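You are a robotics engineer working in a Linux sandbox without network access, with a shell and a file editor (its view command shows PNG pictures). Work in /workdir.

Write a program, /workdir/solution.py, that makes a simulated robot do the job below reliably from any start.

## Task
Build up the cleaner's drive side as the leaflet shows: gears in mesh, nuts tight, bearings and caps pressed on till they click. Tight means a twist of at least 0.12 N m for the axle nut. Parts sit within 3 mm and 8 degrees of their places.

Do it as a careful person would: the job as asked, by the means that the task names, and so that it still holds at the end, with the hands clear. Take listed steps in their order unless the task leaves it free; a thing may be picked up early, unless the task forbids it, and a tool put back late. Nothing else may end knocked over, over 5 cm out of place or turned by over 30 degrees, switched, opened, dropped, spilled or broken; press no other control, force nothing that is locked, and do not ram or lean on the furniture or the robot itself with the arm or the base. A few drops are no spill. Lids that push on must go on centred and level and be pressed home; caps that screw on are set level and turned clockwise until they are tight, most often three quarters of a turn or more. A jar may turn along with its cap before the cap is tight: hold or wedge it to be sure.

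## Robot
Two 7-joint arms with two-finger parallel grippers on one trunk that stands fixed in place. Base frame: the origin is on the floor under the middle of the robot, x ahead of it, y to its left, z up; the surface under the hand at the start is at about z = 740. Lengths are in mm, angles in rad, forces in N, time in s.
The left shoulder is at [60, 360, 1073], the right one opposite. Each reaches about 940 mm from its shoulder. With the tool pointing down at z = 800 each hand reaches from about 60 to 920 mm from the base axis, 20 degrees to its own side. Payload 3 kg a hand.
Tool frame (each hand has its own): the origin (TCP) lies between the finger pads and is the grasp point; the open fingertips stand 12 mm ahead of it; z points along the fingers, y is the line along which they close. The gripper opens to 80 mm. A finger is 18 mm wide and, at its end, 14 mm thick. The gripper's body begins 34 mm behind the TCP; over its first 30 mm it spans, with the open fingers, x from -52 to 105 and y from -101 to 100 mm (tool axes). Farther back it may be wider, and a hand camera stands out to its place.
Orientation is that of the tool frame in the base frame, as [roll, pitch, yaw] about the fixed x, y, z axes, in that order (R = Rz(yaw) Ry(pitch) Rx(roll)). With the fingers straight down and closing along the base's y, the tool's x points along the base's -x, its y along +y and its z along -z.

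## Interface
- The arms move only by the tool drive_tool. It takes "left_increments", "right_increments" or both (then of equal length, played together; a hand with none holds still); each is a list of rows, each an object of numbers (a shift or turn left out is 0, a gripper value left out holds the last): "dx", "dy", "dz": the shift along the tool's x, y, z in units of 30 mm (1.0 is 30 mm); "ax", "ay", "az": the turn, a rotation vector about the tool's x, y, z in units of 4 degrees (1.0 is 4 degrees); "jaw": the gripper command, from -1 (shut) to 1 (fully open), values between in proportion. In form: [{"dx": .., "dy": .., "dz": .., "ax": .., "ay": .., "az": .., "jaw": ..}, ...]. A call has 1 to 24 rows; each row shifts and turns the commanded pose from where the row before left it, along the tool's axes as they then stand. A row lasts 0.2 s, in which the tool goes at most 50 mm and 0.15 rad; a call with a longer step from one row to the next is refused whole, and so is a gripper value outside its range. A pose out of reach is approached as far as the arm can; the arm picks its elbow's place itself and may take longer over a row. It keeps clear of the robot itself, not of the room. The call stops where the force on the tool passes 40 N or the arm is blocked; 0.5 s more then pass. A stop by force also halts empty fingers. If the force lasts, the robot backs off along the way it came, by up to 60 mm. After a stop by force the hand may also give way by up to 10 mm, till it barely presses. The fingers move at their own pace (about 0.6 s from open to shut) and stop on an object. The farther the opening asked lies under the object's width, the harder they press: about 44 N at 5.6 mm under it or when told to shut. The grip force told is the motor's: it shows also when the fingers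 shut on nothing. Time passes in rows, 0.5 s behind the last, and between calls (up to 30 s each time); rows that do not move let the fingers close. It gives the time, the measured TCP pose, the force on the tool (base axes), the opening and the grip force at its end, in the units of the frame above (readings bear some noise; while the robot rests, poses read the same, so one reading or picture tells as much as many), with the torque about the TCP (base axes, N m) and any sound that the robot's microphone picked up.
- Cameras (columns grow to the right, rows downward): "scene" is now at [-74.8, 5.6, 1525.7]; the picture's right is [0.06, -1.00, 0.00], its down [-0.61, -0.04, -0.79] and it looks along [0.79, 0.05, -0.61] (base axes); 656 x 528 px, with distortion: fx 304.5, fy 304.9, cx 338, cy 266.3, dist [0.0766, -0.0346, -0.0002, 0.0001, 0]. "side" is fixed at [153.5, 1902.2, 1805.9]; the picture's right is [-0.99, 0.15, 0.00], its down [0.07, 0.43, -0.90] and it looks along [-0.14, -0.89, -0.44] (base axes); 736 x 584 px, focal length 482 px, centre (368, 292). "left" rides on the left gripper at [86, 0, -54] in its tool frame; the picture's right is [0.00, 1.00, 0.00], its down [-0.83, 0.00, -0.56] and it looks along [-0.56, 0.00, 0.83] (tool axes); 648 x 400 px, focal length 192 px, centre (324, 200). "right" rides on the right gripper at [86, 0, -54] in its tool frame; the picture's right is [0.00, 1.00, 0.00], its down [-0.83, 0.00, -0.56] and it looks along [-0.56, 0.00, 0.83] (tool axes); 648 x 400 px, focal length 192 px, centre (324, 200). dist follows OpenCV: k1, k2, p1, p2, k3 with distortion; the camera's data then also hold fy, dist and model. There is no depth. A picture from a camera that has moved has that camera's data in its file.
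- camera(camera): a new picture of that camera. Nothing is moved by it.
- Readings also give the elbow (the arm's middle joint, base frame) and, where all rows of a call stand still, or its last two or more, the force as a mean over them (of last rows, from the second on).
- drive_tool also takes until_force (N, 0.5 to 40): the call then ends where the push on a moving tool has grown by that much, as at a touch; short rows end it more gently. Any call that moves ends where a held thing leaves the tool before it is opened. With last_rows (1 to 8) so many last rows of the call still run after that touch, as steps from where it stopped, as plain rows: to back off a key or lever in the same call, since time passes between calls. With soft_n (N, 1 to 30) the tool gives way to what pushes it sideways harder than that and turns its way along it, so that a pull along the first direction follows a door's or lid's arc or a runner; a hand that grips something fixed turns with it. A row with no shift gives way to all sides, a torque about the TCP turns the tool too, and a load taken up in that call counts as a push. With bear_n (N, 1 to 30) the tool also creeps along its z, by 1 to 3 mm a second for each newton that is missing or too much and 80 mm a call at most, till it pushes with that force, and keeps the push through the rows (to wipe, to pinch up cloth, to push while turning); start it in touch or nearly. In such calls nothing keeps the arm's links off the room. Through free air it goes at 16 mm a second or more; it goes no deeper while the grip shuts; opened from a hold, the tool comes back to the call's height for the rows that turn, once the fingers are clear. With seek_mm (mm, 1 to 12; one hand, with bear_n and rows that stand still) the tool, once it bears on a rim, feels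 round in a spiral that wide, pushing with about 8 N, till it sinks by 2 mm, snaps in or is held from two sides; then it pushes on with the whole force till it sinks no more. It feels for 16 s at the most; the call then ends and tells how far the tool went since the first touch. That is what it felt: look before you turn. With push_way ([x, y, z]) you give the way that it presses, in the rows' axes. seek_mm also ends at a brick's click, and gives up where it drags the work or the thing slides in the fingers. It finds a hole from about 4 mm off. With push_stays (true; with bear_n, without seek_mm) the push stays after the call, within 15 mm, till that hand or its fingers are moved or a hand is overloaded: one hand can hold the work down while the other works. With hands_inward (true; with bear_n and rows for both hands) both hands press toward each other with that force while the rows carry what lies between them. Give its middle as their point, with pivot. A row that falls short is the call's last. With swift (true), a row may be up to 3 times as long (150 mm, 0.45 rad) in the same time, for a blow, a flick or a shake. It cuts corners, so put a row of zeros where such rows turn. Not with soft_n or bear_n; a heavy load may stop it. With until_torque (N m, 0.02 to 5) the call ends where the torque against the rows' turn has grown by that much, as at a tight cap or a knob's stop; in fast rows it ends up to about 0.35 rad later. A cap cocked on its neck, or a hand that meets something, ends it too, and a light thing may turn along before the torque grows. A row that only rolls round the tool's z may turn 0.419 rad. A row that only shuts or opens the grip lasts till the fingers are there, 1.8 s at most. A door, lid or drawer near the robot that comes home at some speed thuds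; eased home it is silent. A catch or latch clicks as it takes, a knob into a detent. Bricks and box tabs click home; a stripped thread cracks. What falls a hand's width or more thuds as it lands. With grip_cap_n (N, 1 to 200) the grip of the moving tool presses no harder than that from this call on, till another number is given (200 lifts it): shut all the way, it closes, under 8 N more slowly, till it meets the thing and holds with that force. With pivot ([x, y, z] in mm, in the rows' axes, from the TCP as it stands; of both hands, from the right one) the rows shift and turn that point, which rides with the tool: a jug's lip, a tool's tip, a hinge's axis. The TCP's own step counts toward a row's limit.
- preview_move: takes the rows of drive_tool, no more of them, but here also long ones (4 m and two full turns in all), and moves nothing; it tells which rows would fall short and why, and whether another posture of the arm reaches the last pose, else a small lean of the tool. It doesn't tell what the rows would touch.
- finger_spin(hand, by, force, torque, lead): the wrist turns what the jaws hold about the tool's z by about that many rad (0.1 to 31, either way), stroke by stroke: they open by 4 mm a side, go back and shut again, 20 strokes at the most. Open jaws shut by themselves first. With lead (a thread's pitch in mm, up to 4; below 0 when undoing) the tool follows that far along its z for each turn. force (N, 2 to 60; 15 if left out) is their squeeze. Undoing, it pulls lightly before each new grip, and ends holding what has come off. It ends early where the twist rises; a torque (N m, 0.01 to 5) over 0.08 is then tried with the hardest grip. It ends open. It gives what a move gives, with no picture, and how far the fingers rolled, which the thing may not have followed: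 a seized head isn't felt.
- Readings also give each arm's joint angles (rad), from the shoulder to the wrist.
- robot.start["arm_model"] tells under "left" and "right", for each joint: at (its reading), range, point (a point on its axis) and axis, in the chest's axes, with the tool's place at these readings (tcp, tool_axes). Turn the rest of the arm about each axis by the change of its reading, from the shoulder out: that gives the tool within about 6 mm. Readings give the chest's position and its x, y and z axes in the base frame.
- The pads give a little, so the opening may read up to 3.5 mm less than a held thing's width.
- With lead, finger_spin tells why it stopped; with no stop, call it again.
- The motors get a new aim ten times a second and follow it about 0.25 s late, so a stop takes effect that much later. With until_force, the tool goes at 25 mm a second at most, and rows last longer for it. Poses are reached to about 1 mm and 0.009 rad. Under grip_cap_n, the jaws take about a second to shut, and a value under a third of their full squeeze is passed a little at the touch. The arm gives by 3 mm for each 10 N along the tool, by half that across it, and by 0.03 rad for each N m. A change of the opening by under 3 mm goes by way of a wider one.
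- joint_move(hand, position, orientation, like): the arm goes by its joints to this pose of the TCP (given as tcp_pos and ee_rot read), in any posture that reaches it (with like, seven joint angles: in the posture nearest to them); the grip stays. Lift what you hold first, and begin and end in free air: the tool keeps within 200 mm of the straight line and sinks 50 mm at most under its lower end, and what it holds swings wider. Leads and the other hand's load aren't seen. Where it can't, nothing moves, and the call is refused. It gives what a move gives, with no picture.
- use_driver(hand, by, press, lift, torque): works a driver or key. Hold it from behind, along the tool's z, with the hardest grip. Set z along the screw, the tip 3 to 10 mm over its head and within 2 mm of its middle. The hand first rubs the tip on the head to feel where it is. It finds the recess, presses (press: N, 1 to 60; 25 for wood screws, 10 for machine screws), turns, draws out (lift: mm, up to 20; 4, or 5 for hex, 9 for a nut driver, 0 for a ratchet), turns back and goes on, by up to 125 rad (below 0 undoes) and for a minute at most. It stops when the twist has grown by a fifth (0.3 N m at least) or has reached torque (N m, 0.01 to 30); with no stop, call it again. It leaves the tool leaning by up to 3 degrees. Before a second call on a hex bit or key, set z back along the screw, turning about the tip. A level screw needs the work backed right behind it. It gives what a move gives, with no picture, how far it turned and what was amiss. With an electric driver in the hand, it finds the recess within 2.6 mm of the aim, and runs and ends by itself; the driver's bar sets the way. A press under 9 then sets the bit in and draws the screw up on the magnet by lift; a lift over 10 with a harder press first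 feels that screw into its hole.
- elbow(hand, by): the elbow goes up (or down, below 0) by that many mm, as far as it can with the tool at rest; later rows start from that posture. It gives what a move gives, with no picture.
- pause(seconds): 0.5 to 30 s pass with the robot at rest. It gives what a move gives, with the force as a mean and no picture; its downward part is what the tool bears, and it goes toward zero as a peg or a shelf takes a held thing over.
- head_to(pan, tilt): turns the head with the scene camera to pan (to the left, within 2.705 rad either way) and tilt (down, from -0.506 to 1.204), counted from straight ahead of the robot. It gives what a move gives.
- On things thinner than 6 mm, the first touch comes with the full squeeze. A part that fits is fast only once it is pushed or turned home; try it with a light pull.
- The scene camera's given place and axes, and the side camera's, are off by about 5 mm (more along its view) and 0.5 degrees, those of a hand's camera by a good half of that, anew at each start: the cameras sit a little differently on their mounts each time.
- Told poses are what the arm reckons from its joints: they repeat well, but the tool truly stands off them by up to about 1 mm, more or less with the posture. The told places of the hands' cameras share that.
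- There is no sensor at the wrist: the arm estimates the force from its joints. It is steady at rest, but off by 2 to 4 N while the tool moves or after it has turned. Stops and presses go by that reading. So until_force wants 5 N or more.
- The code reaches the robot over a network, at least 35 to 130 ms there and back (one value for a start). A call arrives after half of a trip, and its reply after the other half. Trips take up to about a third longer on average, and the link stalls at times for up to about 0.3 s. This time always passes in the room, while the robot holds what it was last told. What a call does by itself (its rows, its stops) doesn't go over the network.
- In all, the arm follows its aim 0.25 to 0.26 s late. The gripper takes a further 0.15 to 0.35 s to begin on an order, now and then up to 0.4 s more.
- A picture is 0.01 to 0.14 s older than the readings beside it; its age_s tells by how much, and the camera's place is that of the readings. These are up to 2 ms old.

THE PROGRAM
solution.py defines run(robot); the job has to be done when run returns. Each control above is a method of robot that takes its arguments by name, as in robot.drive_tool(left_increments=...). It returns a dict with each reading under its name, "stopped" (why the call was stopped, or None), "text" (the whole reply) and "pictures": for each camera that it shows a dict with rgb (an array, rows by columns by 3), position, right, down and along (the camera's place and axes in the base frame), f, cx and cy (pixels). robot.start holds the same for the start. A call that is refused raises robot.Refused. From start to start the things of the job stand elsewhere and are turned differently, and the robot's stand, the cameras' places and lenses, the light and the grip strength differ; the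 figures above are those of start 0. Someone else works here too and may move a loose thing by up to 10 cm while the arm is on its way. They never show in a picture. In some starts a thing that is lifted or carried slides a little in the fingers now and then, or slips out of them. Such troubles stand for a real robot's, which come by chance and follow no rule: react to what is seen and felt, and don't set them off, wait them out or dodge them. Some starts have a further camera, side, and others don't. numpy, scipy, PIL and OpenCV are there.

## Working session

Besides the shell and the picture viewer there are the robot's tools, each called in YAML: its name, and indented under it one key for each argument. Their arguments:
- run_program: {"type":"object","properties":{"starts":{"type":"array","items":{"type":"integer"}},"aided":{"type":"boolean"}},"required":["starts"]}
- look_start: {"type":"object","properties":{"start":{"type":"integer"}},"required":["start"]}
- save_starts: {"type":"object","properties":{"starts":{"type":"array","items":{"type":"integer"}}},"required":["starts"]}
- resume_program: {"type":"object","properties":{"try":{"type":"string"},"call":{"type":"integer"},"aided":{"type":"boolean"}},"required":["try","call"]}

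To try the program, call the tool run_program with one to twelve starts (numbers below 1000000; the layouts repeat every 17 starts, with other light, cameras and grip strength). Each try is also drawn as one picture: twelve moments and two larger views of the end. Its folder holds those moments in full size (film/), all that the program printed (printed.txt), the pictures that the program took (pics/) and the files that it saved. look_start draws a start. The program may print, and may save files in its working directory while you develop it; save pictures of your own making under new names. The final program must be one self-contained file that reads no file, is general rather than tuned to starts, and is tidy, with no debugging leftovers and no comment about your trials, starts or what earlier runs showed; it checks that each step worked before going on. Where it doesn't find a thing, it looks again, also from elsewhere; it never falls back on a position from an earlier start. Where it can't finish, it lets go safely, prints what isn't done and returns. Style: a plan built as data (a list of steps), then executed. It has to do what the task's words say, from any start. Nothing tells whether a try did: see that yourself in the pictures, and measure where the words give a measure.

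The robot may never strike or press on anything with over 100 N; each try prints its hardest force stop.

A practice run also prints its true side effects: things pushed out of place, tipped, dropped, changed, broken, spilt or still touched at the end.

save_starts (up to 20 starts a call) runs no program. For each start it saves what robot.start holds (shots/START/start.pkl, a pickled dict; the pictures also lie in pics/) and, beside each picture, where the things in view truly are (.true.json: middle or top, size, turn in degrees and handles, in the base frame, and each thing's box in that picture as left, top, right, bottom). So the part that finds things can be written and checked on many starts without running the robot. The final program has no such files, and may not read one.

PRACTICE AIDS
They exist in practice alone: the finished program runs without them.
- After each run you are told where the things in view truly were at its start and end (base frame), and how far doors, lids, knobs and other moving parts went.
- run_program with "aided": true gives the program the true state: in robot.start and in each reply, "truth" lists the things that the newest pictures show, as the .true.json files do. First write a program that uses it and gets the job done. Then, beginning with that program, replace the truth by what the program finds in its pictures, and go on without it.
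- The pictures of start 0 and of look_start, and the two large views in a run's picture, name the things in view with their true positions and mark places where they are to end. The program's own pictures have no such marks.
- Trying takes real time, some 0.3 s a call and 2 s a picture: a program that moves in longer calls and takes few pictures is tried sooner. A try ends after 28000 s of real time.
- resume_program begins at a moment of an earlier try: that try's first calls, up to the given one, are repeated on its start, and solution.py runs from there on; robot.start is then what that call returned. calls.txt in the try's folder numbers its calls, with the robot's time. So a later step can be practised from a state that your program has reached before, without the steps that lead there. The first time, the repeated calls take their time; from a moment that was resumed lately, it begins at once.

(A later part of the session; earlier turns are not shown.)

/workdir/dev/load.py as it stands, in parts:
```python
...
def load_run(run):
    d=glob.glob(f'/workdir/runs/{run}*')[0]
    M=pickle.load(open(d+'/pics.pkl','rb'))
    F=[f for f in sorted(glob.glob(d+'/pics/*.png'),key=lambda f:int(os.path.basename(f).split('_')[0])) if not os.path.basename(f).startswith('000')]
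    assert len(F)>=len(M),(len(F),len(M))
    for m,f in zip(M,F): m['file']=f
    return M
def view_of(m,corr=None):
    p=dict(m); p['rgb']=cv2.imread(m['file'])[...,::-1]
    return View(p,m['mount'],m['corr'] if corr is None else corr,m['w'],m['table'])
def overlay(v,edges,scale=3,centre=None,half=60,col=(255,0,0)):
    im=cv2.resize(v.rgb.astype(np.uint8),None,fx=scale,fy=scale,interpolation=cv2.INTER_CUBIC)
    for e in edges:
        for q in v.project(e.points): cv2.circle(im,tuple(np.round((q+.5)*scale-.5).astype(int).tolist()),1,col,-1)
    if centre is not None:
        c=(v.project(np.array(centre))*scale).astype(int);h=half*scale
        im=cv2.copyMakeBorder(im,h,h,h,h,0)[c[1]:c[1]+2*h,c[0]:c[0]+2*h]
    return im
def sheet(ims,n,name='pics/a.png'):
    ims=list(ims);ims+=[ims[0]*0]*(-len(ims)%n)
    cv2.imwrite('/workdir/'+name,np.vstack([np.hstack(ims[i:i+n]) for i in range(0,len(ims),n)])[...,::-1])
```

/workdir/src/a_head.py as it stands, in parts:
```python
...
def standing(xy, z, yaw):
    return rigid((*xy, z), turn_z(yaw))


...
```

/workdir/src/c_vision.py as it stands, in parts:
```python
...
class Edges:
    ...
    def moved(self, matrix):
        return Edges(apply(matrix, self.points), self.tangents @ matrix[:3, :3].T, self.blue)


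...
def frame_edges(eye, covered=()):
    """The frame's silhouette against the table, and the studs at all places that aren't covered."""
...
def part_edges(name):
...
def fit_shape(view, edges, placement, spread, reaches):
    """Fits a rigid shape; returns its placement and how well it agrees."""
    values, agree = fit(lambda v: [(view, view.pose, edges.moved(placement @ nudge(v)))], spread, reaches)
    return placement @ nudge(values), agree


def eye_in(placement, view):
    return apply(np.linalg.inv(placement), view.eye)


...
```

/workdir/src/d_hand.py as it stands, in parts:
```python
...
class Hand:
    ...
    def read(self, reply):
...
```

```bash
cd /workdir; grep -n "40 N" runs/017_start11/printed.txt | cut -c1-400 | head -3;  grep -E "calibr|fingers \(" runs/017_start6/printed.txt | cut -c1-200;  awk '/do spacer at \(90.9/{f=1} /do spacer at \(-90.9/{f=0} f' runs/017_start6/printed.txt | grep -E "^  (frame|pin |lined|left|in hand|pic.*mount)" | sed -E 's/ +/ /g; s/([0-9]\.[0-9]{2})[0-9]+/\1/g' | tr '\n' '|' | sed 's/left [0-9.]*|/&\n/g'; cat > dev/e8.py <<'E'
exec(open('/workdir/dev/load.py').read())
M=load_run('017_start6')
ims=[]
for i,m in enumerate(M):
    if m['who']=='mount' and m['load'] and m['load'][0]=='spacer':
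        v=view_of(m);P=v.tool@m['load'][1]
        F,a=fit_shape(v,frame_edges(eye_in(standing((730.3,75.7),740.2,-1.5708),v)),standing((730.3,75.7),740.2,-1.5708),(3,3,.3,.001,.001,.02),(5,3,2,2))
        ims.append(overlay(v,[part_edges(m['load'][0]).moved(P),frame_edges(eye_in(F,v)).moved(F)],6,v.tool[:3,3]-(0,0,16),36))
sheet(ims,4)
E
python3 dev/e8.py
```

```text
33:    r 83.9 [ 560.5 -248.5   12.3] [0. 0.] f [0.9, 0.6, -0.8] w 12.8 {'until_force': 7} stopped in row 13 (right hand): the force on the tool passed its limit at 40 N (the readings are from after the stop); the commanded pose is now the measured one
  pic 8 calibrate
  pic 9 calibrate
  pic 10 calibrate
  pic 11 calibrate
  pic 12 calibrate
  calibrated left [np.float64(0.4), np.float64(0.76)] [-0.85  4.06  7.92] [-0.05  0.16 -0.19] [770.92  14.66 740.47] -89.91386963963777
  fingers (array([0.31, 0.24]), np.float64(0.6285714285714286))
  pic 13 calibrate
  pic 14 calibrate
  pic 15 calibrate
  pic 16 calibrate
  pic 17 calibrate
  calibrated right [np.float64(0.78), np.float64(0.6)] [ 2.5   2.07 -5.53] [ 0.07  0.2  -0.08] [770.88  15.16 740.3 ] -90.08980794344856
  fingers (array([-0.28, -0.25]), np.float64(0.5095238095238095))
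 frame [731.07 76.01 740.38] -90.63 moved [0.13 0.6 ] 0.72| pin [-0.27 0.55] 0.67| pic 28 mount| in hand [-2.46 -0.28 14.11] [-0.05 0.14 0.01] 0.54| frame [730.76 75.68 740.64] -90.52 moved [-0.3 -0.33] 0.78| pin [0. 0.] 0.0| lined up [ 0.3 -0.01]| left 32.39|
 frame [730.99 75.49 740.34] -90.63 moved [ 0.22 -0.19] 0.76| pin [-0.35 0.18] 0.42| pic 31 mount| in hand [-0.03 -0.28 14.2 ] [-0.57 1.22 -0.03] 0.67| frame [731.05 75.38 740.36] -90.55 moved [ 0.07 -0.11] 0.8| pin [0. 0.] 0.0| lined up [-0.14 -0.35]| left 33.20|
 frame [731.1 75.26 740.15] -90.55 moved [ 0.05 -0.12] 0.74| pin [-0.14 -0.33] 0.42| pic 34 mount| in hand [-0.09 -0.28 13.4 ] [-0.03 0.72 0.06] 0.46| frame [731.12 75.39 740.26] -90.58 moved [0.02 0.12] 0.81| pin [0. 0.] 0.0| lined up [0.12 0.1 ]| left 33.20|
 frame [731.1 76.13 740.42] -90.64 moved [-0.01 0.74] 0.74| pin [-0.17 0.14] 0.75| pic 37 mount| in hand [ 0.55 -0.28 12.9 ] [-0.79 0.98 0.01] 0.71| frame [731.07 75.53 740.19] -90.51 moved [-0.03 -0.6 ] 0.77| pin [0. 0.] 0.0| lined up [ 0.12 -0.34]| left 33.79|
 frame [731.04 75.85 740.32] -90.58 moved [-0.04 0.33] 0.74| pin [-0.05 0.35] 0.58| pic 40 mount| in hand [-0.92 -0.28 13.01] [0.05 0.78 0.04] 0.54| frame [731.2 75.59 740.31] -90.54 moved [ 0.17 -0.26] 0.8| pin [0. 0.] 0.0| lined up [-0.25 0.32]| left 33.39|
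 frame [731.18 76.07 740.37] -90.65 moved [-0.02 0.48] 0.73| pin [-0.19 0.23] 0.5| pic 43 mount| in hand [ 0.44 -0.28 13.7 ] [-0.84 1.17 0.01] 0.79| frame [731.13 75.44 740.34] -90.54 moved [-0.05 -0.63] 0.81| pin [0. 0.] 0.0| lined up [0.35 0.05]| left 33.90|
 frame [730.9 75.72 740.2 ] -90.61 moved [-0.23 0.28] 0.74| pin [-0.26 0.41] 0.67| pic 46 mount| in hand [-0.4 -0.28 13.7 ] [0.51 0.2 0.02] 0.55| frame [731.09 75.51 740.15] -90.53 moved [ 0.19 -0.22] 0.82| pin [0. 0.] 0.0| lined up [0.38 0.03]| left 0.59|
 pic 47 mount|
```

View /workdir/pics/a.png

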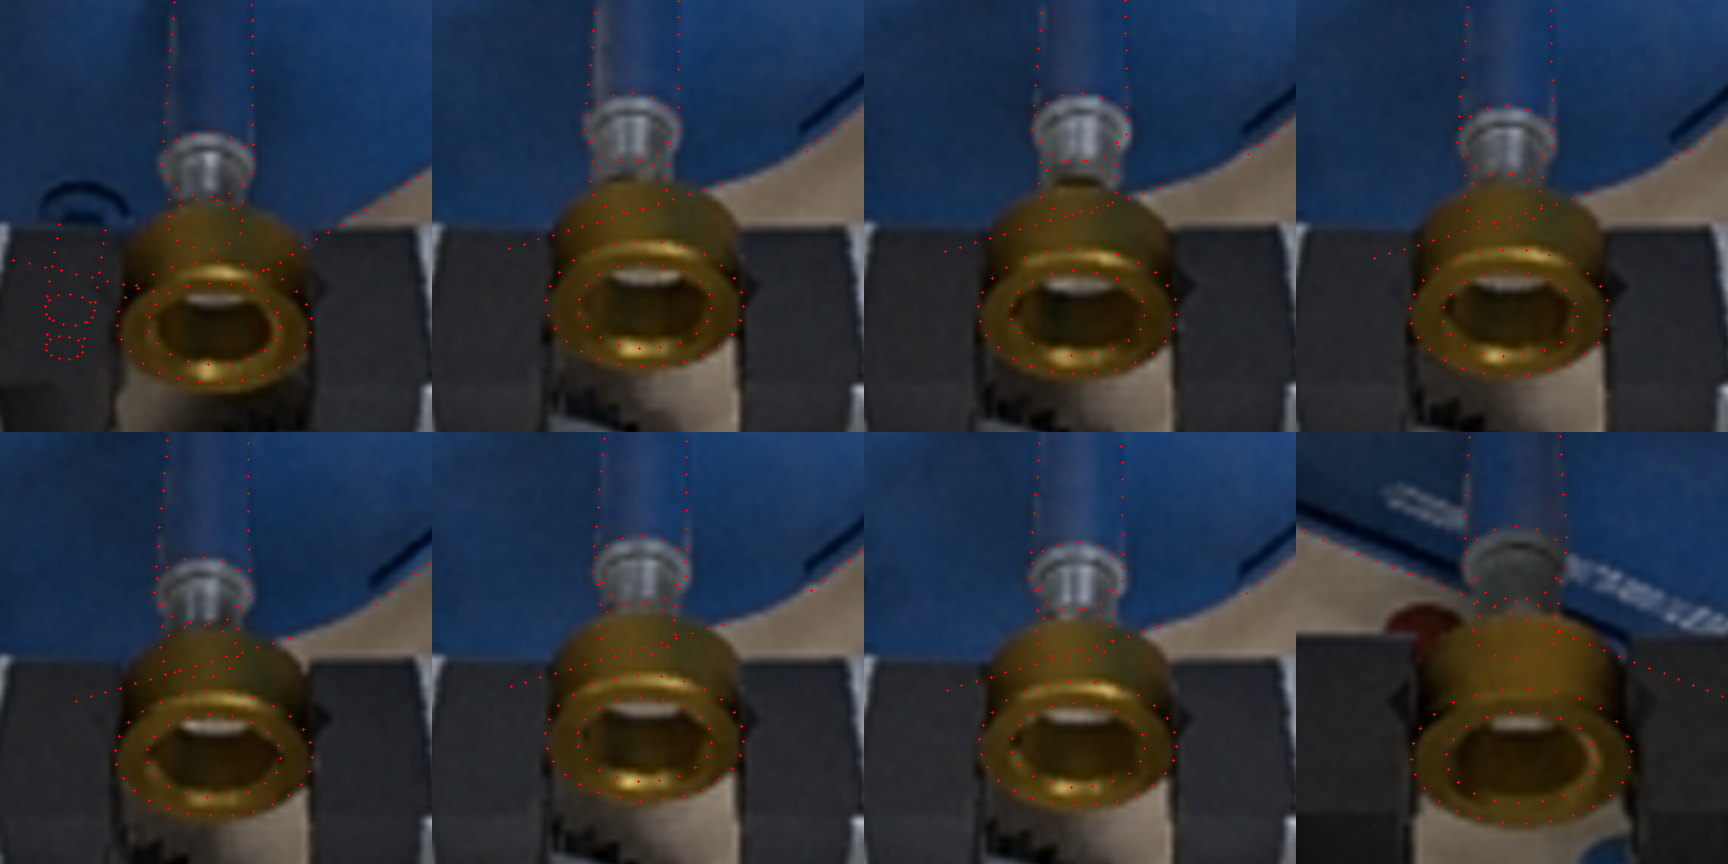

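```bash
cd /workdir && ls && wc -l src/*.py dev/*.py && cat build.py dev/shim.py
```

```text
all_truth.txt
build.py
dev
pics
runs
shots
solution.py
src
src_old
start0
    81 src/a_head.py
   138 src/b_things.py
   354 src/c_vision.py
   224 src/d_hand.py
   117 src/e_place.py
   360 src/f_handling.py
   177 src/g_build.py
    80 dev/ba.py
    52 dev/ba2.py
    46 dev/base.py
    21 dev/col.py
    22 dev/e1.py
    18 dev/e2.py
    23 dev/e3.py
    21 dev/e4.py
    13 dev/e5.py
    15 dev/e6.py
    15 dev/e7.py
     9 dev/e8.py
    14 dev/geo.py
    48 dev/hand0.py
    35 dev/load.py
     5 dev/m1.py
     5 dev/m2.py
    13 dev/p1.py
    15 dev/p2.py
    14 dev/p3.py
    11 dev/p4.py
    27 dev/ph0.py
    25 dev/plan.py
    19 dev/r1.py
    15 dev/rect.py
    21 dev/shim.py
    20 dev/t1.py
    16 dev/t2.py
    14 dev/v1.py
    22 dev/v2.py
    11 dev/v3.py
    15 dev/v4.py
    13 dev/v5.py
    38 dev/v6.py
    15 dev/v7.py
  2217 total
import glob,sys,re
mode=sys.argv[1] if len(sys.argv)>1 else 'dev'
s=''.join(open(f).read() for f in sorted(glob.glob('/workdir/src/*.py')))
if mode=='final':
    s=''.join(l for l in s.splitlines(True) if not l.rstrip().endswith('#D')).rstrip()+'\n'
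else:
    s+='\n'+open('/workdir/dev/shim.py').read()
    for f in sys.argv[2:]: s+='\n'+open(f).read()
open('/workdir/solution.py','w').write(s); compile(s,'s','exec'); print(mode,len(s.splitlines()),'lines')
import pickle
np.set_printoptions(suppress=True,linewidth=200,precision=2)
PICS=[]
def extra(reply):
    return ' | '.join(l for l in reply['text'].split('\n') if l and not re.match(r'(clock|left_|right_|chest|head pan|right joints|left joints|stops so far)',l))[:330]
def keep(hand,picture):
    import sys
    f=sys._getframe(2)
    d=dict(picture); d['rgb']=cv2.imencode('.png',d['rgb'])[1] if 0 else None
    d.update(side=hand.side,mount=hand.told_mount,corr=hand.correction.copy(),w=hand.width,table=hand.table,clock=hand.reply['clock'],who=f.f_code.co_name,
      load=hand.load and (hand.load.part.name,hand.load.placement.copy()))
    PICS.append(d); print('  pic',len(PICS)-1,d['who'])
    pickle.dump(PICS,open('pics.pkl','wb'))

STATES=[]
def mark(b,action,args):
    print('==',action.__name__,*args,'t',max(h.reply['clock'] for h in b.hands))
    STATES.append(dict(what=(action.__name__,str(args[0]) if args else ''),clock=max(h.reply['clock'] for h in b.hands),table=b.place.table,frame=b.place.frame,back=b.place.back,extent=b.place.extent,
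        loose=[(p.name,p.xy,p.yaw,p.score) for p in b.place.loose],fitted=[PLAN.index(s) for s in b.place.fitted],
        hands=[dict(pose=h.pose,aim=h.aim,correction=h.correction,middle=h.middle,told_mount=h.told_mount,table=h.table,shoulder=h.shoulder,yaw_range=h.yaw_range) for h in b.hands]))
    pickle.dump(STATES,open('states.pkl','wb'))
```

```bash
cd /workdir && cat src/a_head.py src/b_things.py src/d_hand.py
```

```text
"""Builds up the drive side of the cleaner as its leaflet shows.

Lengths are in mm and angles in rad.  Heights of parts and pins count from the table.
A hand's pose is (x, y, z, yaw, pitch): at yaw 0 and pitch 0 the fingers point down and the
camera is on the robot's side; a positive pitch leans the fingers away from the camera.
"""
import copy
import itertools
import math
import re
from dataclasses import dataclass, field

import cv2
import numpy as np
from scipy.ndimage import gaussian_filter1d, maximum_filter
from scipy.spatial import ConvexHull
from scipy.spatial.distance import cdist
from scipy.spatial.transform import Rotation


def turn_z(angle):
    c, s = math.cos(angle), math.sin(angle)
    return np.array([[c, -s, 0], [s, c, 0], [0, 0, 1]])


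def turn_y(angle):
    c, s = math.cos(angle), math.sin(angle)
    return np.array([[c, 0, s], [0, 1, 0], [-s, 0, c]])


def tool_axes(pose):
    return turn_z(pose[3]) @ turn_y(math.pi - pose[4])


def wrap(angle, period=2 * math.pi):
    return (angle + period / 2) % period - period / 2


def unit(angle):
    return np.stack([np.cos(angle), np.sin(angle)], -1)


def length(vector):
    return np.linalg.norm(vector, axis=-1)


def rigid(position=(0, 0, 0), axes=np.eye(3)):
    matrix = np.eye(4)
    matrix[:3, :3], matrix[:3, 3] = axes, position
    return matrix


def nudge(values):
    """The rigid motion given by a shift and a rotation vector."""
    return rigid(values[:3], Rotation.from_rotvec(values[3:6]).as_matrix())


def standing(xy, z, yaw):
    return rigid((*xy, z), turn_z(yaw))


def yaw_of(placement):
    return math.atan2(placement[1, 0], placement[0, 0])


def apply(matrix, points):
    return points @ matrix[:3, :3].T + matrix[:3, 3]


def at_height(xy, z):
    return np.concatenate([xy, np.broadcast_to(z, np.shape(xy)[:-1])[..., None]], -1)


def grid(*spans):
    return np.stack(np.meshgrid(*spans, indexing='ij'), -1).astype(float)


def ramp(value, low, high):
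    return np.clip((value - low) / (high - low), 0, 1)


# ------------------------------------------------------------------ the things of the job

@dataclass(frozen=True)
class Kind:
    count: int
    radius: float
    height: float
    grip_width: float
    grip_low: float         # height of the fingertips over its foot when it is gripped
    face: float             # height of the face by which it is recognised
    teeth: int = 0
    zones: tuple = ()       # (inner radius, outer radius, look or number of teeth) on that face
    rings: tuple = ()       # (radius, height) of its sharp circular edges
    bulk: tuple = ()        # (x, y, top, radius) of cylinders that hold it, if one will not do
    fold: int = 0           # how many turns fit its place; 0 if any does

    @property
    def core(self):
        """The radius within which no other part can stand."""
        return self.radius - 3 if self.zones else 24

    @property
    def cylinders(self):
        return np.array(self.bulk or [(0, 0, self.height, self.radius)], float)

    @property
    def hull(self):
        """Points round the feet and the tops of its cylinders."""
        return np.vstack([at_height((x, y) + radius * unit(np.linspace(0, 2 * math.pi, 8 + round(radius))), z)
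                          for x, y, top, radius in self.cylinders for z in (0, top)])


KINDS = {
    'spacer': Kind(2, 9, 8, 17.5, 1.5, 8,
                   zones=((5, 6.3, 'round'), (8.2, 9.5, 'round'), (6.3, 8.3, 'brass'), (11, 15, 'wood')),
                   rings=((8.7, 8), (5.9, 8))),
    'pinion': Kind(1, 17.5, 12, 33, 2, 12, 12,
                   zones=((3.5, 5.5, 'round'), (6.5, 11, 'white'), (13, 16, 12), (20, 24, 'wood')),
                   rings=((11.8, 12), (4.8, 12)), fold=6),
    'small gear': Kind(1, 22.5, 12, 43.5, 2, 12, 16,
                       zones=((3.5, 5.5, 'round'), (6, 10, 'green'), (12, 16, 'green'), (25, 29, 'wood')),
                       rings=((16.7, 12), (12.8, 12), (5.4, 12)), fold=16),
    'large gear': Kind(1, 27.5, 12, 53.5, 2, 12, 20,
                       zones=((3.5, 5.5, 'round'), (6, 14, 'brass'), (16, 21, 'brass'), (30, 34, 'wood')),
                       rings=((21.7, 12), (17.8, 12), (5.4, 12)), fold=20),
    'wheel': Kind(2, 46, 43, 38, 35, 33, 24,
                  zones=((20, 45, 'grey'), (39.5, 40.5, 'round'), (45, 46.5, 'round'), (49, 56, 'wood')),
                  rings=((45.7, 33), (40, 33), (18.7, 43), (13.6, 43)),
                  bulk=((0, 0, 33, 46), (0, 0, 43, 19)), fold=24),
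    'bearing': Kind(2, 13, 8, 25.5, 2, 8,
                    zones=((6, 12, 'grey'), (7.5, 10.5, 'round'), (12.2, 13.5, 'round'), (15, 19, 'wood')),
                    rings=((12.8, 8), (10.6, 8), (7.1, 8), (5.5, 8))),
    'nut': Kind(2, 14, 15, 26.5, 3, 15,
                zones=((3.8, 6.2, 'round'), (7.5, 12, 'grey'), (8.5, 10.5, 'plain'), (12.8, 14, 'round'),
                       (16, 20, 'wood')),
                rings=((13.3, 15), (5.7, 15), (4.2, 15))),
    'roller': Kind(2, 16.5, 18, 32, 5, 18,
                   zones=((3.8, 5.2, 'round'), (8, 15, 'white'), (9, 13, 'plain'), (15.2, 16.5, 'round'),
                          (19, 24, 'wood')),
                   rings=((15.8, 18), (4.4, 18))),
    'cover': Kind(1, 54, 22, 9, 10, 8, fold=2,
                  bulk=(*((x, y, 8, 15) for x in (-20, 0, 20) for y in (-15, 15)), (42, 0, 8, 12), (-42, 0, 8, 12),
                        *((x, 0, 22, 7) for x in (-12, 0, 12)))),
    'cap': Kind(4, 8.5, 12, 15.5, 2.5, 12, zones=((0, 7, 'red'), (7.4, 8.6, 'round'), (11, 16, 'wood')),
                rings=((8, 12),)),
}

# The frame's own axes: u along it, toward the small gear, and v across it.
FRAME_OUTLINE = np.array([(180.6, -29.7), (180.6, 29.7), (125.2, 57.5), (-125.2, 57.5),
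                          (-180.6, 29.7), (-180.6, -29.7), (-125.2, -57.5), (125.2, -57.5)])
PLATE_FOOT, PLATE_TOP = 4, 11
RIB_TOP, RIB_INSET, RIB_INSIDE = 15, 2.3, 48
AXLES = (90.9, 0), (-90.9, 0)
SMALL_PIN, SHAFT, LARGE_PIN = (40.45, 0), (5, 0), (-35.45, 0)
ROLLER_PINS = (163, 0), (-163, 0)
POSTS = (5, 42), (5, -42)
# What stands on the plate, as cylinders: (place, radius, foot, top).
STUDS = [(place, *step) for places, steps in (
    (AXLES, ((4.9, 11, 64), (3.8, 64, 72))),
    ((SMALL_PIN, LARGE_PIN), ((9, 11, 19), (3.9, 19, 33.5))),
    ((SHAFT,), ((11, 11, 19), (3.7, 19, 33.5))),
    (ROLLER_PINS, ((4, 13, 32), (3, 32, 39))),
    (POSTS, ((7.2, 11, 36), (4, 36, 44.5), (3, 44.5, 51))),
) for place in places for step in steps]
POST_RADIUS, PIN_RADIUS, BOSS_TOP = 7.2, 3.9, 19

COVER_OUTLINE = np.array([(32, -26.7), (32, 26.7), (-32, 26.7), (-32, -26.7)])
COVER_EAR, COVER_EAR_RADIUS, COVER_HOLE_RADIUS = 42, 11.5, 4.5
COVER_HANDLE = np.array([(16.5, -4.5), (16.5, 4.5), (-16.5, 4.5), (-16.5, -4.5)])


def outside_by(outline, points):
    """How far the points lie outside a convex outline."""
    along = np.roll(outline, -1, 0) - outline
    normals = along[:, ::-1] * (1, -1) / length(along)[:, None]
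    return (points @ normals.T - (outline * normals).sum(1)).max(-1)


def outside_frame(points):
    return outside_by(FRAME_OUTLINE, points)


def outside_cover(points):
    return np.minimum(outside_by(COVER_OUTLINE, points), length(abs(points) - (COVER_EAR, 0)) - COVER_EAR_RADIUS)



# ------------------------------------------------------------------ the plan

@dataclass(frozen=True)
class Step:
    name: str
    place: tuple            # in the frame's axes
    entry: float            # height of the part's foot where it meets its pin,
    let_go: float           # where the fingers leave it
    seat: float             # and where it is home
    turn: float = 0.0       # of a tooth, or of the cover's ears, from the frame's long axis
    finish: str = ''

    def __str__(self):
        return f'{self.name} at {self.place}'


PLAN = [
    *(Step('spacer', axle, 72, 30, 11) for axle in AXLES),
    Step('pinion', SHAFT, 34, 19, 19),
    Step('small gear', SMALL_PIN, 34, 19, 19, turn=math.pi / 16),
    Step('large gear', LARGE_PIN, 34, 19, 19, turn=math.pi / 20),
    *(Step('wheel', axle, 72, 18.5, 18.5) for axle in AXLES),
    *(Step('bearing', axle, 72, 61.5, 56, finish='press') for axle in AXLES),
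    *(Step('nut', axle, 72, 70, 64, finish='tighten') for axle in AXLES),
    *(Step('roller', pin, 39, 13, 13) for pin in ROLLER_PINS),
    Step('cover', SHAFT, 51, 36, 36, turn=math.pi / 2),
    *(Step('cap', pin, 39, 35, 32, finish='press') for pin in ROLLER_PINS),
    *(Step('cap', post, 51, 47, 44.5, finish='press') for post in POSTS),
]


# ------------------------------------------------------------------ the hands

TABLE_GUESS = 740
TIP, TIP_AT_TOUCH = 12, 12.5    # from the TCP to the fingertips
CRUISE = 100                # height of the empty hand's TCP over the table, clear of all parts
WRIST_BACK, WRIST_ASIDE = 207, 88
EASY_STRETCH, FULL_STRETCH = 700, 716


class Trouble(Exception):
    """Something did not go as planned, and is to be tried again."""


class Slipped(Trouble):
    """What the hand held has left it."""


def box_points(x, y, z):
    """Points on the sides and the leading face of a box, given by its spans in the tool's axes."""
    points = grid(*(np.linspace(a, b, math.ceil(abs(b - a) / step) + 1) for (a, b), step in zip((x, y, z), (6, 6, 12))))
    return np.vstack([face.reshape(-1, 3) for face in
                      (points[[0, -1]], points[:, [0, -1]], points[1:-1, 1:-1, :1])])


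HAND_BODY = np.vstack([box_points((-23, 23), (-101, 101), (-34, -58)), box_points((-52, -22), (-19, 19), (-46, -70)),
                       box_points((75, 105), (-22, 22), (-48, -72)), box_points((-48, 48), (-48, 48), (-95, -107))])


def hand_points(opening):
    fingers = [box_points((-half, half), (side * opening / 2, side * (opening / 2 + thick)), (z, z))
               for z, half, thick in ((12, 9, 14), (4, 9, 14), (-4, 9.5, 16), (-12, 10, 19), (-20, 11, 23), (-28, 12, 27))
               for side in (-1, 1)]
    return np.vstack([HAND_BODY, *fingers])


def tip_depth(pitch):
    """How far the fingers' lowest corner lies under the TCP."""
    return TIP * math.cos(pitch) + 9 * abs(math.sin(pitch))


def tool_placement(pose):
    return rigid(pose[:3], tool_axes(pose))


def poses_between(start, goal, step, turn=0.13):
    change = goal - start
    count = max(1, math.ceil(length(change[:3]) / step), math.ceil(length(change[3:]) / turn))
    return [start + change * (i + 1) / count for i in range(count)]


def with_z(pose, z):
    return np.array([*pose[:2], z, *pose[3:]])


@dataclass
class Load:
    part: Part
    placement: np.ndarray   # of the part's foot, in the tool's axes
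    width: float
    pitch: float            # of the hand, when the part is level


class Hand:
    def __init__(self, robot, side):
        self.robot, self.side = robot, side
        self.sign = 1 if side == 'left' else -1
        arm = robot.start['arm_model'][side]
        self.shoulder = np.add(arm['point'][0], robot.start['chest position'])
        self.yaw_range = np.sort(self.sign * np.array(arm['range'][6])) + (0.2, -0.2)
        self.rest = np.array([480, self.sign * 430, 1020, 0, 0.0])
        self.table, self.load = TABLE_GUESS, None
        self.correction = np.zeros(6)       # of the camera's told place
        self.middle = np.zeros(3)           # the point between the fingers, in the tool's told axes
        self.pose = np.zeros(5)
        self.read(robot.start)
        self.settle()
        self.told_mount = np.linalg.inv(self.tool) @ camera_pose(robot.start['pictures'][side])

    def read(self, reply):
        self.reply = reply
        axes = Rotation.from_euler('xyz', reply[self.side + '_ee_rot']).as_matrix()
        self.tool = rigid(reply[self.side + '_tcp_pos'], axes)
        self.width = reply[self.side + '_width']
        self.force = np.array(reply[self.side + '_wrist_force'])
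        if self.load and self.width < self.load.width - 4:
            raise Slipped(f'the {self.load.part.name} slipped from the fingers')
        return reply

    @property
    def position(self):
        return self.tool[:3, 3]

    def settle(self):
        """Takes the pose that is measured as the one that is commanded."""
        x, y, z = self.tool[:3, :3].T
        yaw = self.pose[3] + wrap(math.atan2(-y[0], y[1]) - self.pose[3])
        self.pose, self.aim = np.array([*self.position, yaw, math.atan2(-x[2], -z[2])]), self.tool

    def heading(self, xy):
        return math.atan2(xy[1] - self.shoulder[1], xy[0] - self.shoulder[0])

    def stretch(self, pose):
        """The distance from the shoulder to the wrist."""
        along = tool_axes(pose)[:, 2]
        span = pose[:3] - WRIST_BACK * along - self.shoulder
        return math.hypot(span @ along, length(np.cross(span, along)) - WRIST_ASIDE)

    def reaches(self, pose, stretch=EASY_STRETCH):
        turn = pose[3] - self.heading(pose)
        leans_outward = abs(pose[4]) < 0.1 or math.cos(turn) * np.sign(pose[4]) > 0.75
        return leans_outward and self.yaw_range[0] <= turn <= self.yaw_range[1] and self.stretch(pose) <= stretch

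    def spare_reach(self, xy):
        """How much farther out than this the hand could go with its fingers straight down on the table."""
        drop = self.shoulder[2] - (self.table + TIP + WRIST_BACK)
        return math.sqrt(EASY_STRETCH ** 2 - drop ** 2) + WRIST_ASIDE - length(xy - self.shoulder[:2])

    def yaws(self, xy, first=0.0, period=math.pi / 18):
        """The yaws first + k * period to which the wrist can turn at a place."""
        low, high = np.add(self.yaw_range, self.heading(xy))
        return np.arange(low + (first - low) % period, high, period)

    def within_reach(self, pose, stretch=EASY_STRETCH):
        """The pose, drawn toward the shoulder as far as need be."""
        pose = np.array(pose, float)
        while self.stretch(pose) > stretch:
            pose[:2] -= 2 * unit(self.heading(pose))
        return pose

    def points(self, opening=None):
        """Points on the hand and on what it holds, in the tool's axes."""
        points = hand_points(self.width if opening is None else opening)
        if self.load:
            points = np.vstack([points, apply(self.load.placement, self.load.part.kind.hull)])
        return points

    def centred(self, pose):
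        """The pose that brings the point between the fingers where this one has the TCP."""
        return np.array([*(pose[:3] - tool_axes(pose) @ self.middle), *pose[3:]])

    def load_bodies(self):
        return [apply(self.tool @ self.load.placement, self.load.part.kind.hull)] if self.load else []

    def pose_with_load_at(self, point, yaw):
        pose = np.array([0, 0, 0, yaw, self.load.pitch])
        pose[:3] = point - tool_axes(pose) @ self.load.placement[:3, 3]
        return pose

    def drive(self, rows, **options):
        try:
            reply = self.robot.drive_tool(**{self.side + '_increments': rows}, **options)
        except self.robot.Refused as refusal:
            self.settle()
            raise Trouble(f'a move was refused ({refusal})') from refusal
        print('   ', self.side[0], reply['clock'], np.subtract(reply[self.side + '_tcp_pos'], (0, 0, self.table)), np.degrees(self.pose[3:]).round(1), 'f', reply[self.side + '_wrist_force'], 'w', reply[self.side + '_width'], options or '', extra(reply)) #D
        try:
            return self.read(reply)
        finally:
            if reply['stopped'] or 'bear_n' in options:
                self.settle()

    def follow(self, poses, jaw=None, **options):
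        """Goes through the poses; tells whether it got to the last without being stopped."""
        for first in range(0, len(poses), 24):
            rows = []
            for pose in poses[first:first + 24]:
                change = np.linalg.inv(self.aim) @ tool_placement(pose)
                values = [*change[:3, 3] / 30, *Rotation.from_matrix(change[:3, :3]).as_rotvec(degrees=True) / 4]
                rows.append(dict(zip(('dx', 'dy', 'dz', 'ax', 'ay', 'az'), map(float, values))))
                self.aim, self.pose = tool_placement(pose), pose
            if jaw is not None:
                rows[0]['jaw'] = float(min(jaw, 80) / 40 - 1)
            if self.drive(rows, **options)['stopped']:
                return False
        return True

    def go(self, poses, jaw=None):
        """Goes through free air; where it ends beside its goal, it makes up for that once."""
        goal = poses[-1]
        for _ in range(2):
            if not self.follow([*poses, goal], jaw):
                break
            if length(self.position - goal[:3]) < 3.5:
                return
            self.settle()
            poses = poses_between(self.pose, goal, 20)
        raise Trouble(f'the {self.side} hand was held up on its way')

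    def move(self, goal, step=40, jaw=None):
        self.go(poses_between(self.pose, np.array(goal, float), step), jaw)

    def rise(self, by, step=20):
        self.move(with_z(self.pose, self.position[2] + by), step)

    def lower(self, z, force, step=3):
        """Goes straight down to z, or till it feels the force; tells how far it stays over z."""
        self.follow(poses_between(self.pose, with_z(self.pose, z), step), until_force=force)
        return self.position[2] - z

    def line_up(self, point, target):
        """Brings a point that is given in the tool's axes as exactly over the target as the arm can."""
        for _ in range(5):
            miss = target - apply(self.tool, point)[:2]
            if abs(miss).max() < 0.55:
                break
            self.move([*(self.pose[:2] + 0.7 * miss), *self.pose[2:]])
        print('  lined up', target - apply(self.tool, point)[:2]) #D

    def jaw(self, opening):
        self.drive([{'jaw': float(min(opening, 80) / 40 - 1)}])

    def heard(self):
        return 'heard:' in self.reply['text']

    def release(self, by=7):
        self.load = None
        self.jaw(self.width + by)

    def look(self):
        picture = self.robot.camera(camera=self.side)['pictures'][self.side]
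        keep(self, picture) #D
        return View(picture, self.told_mount, self.correction, self.width, self.table)
```

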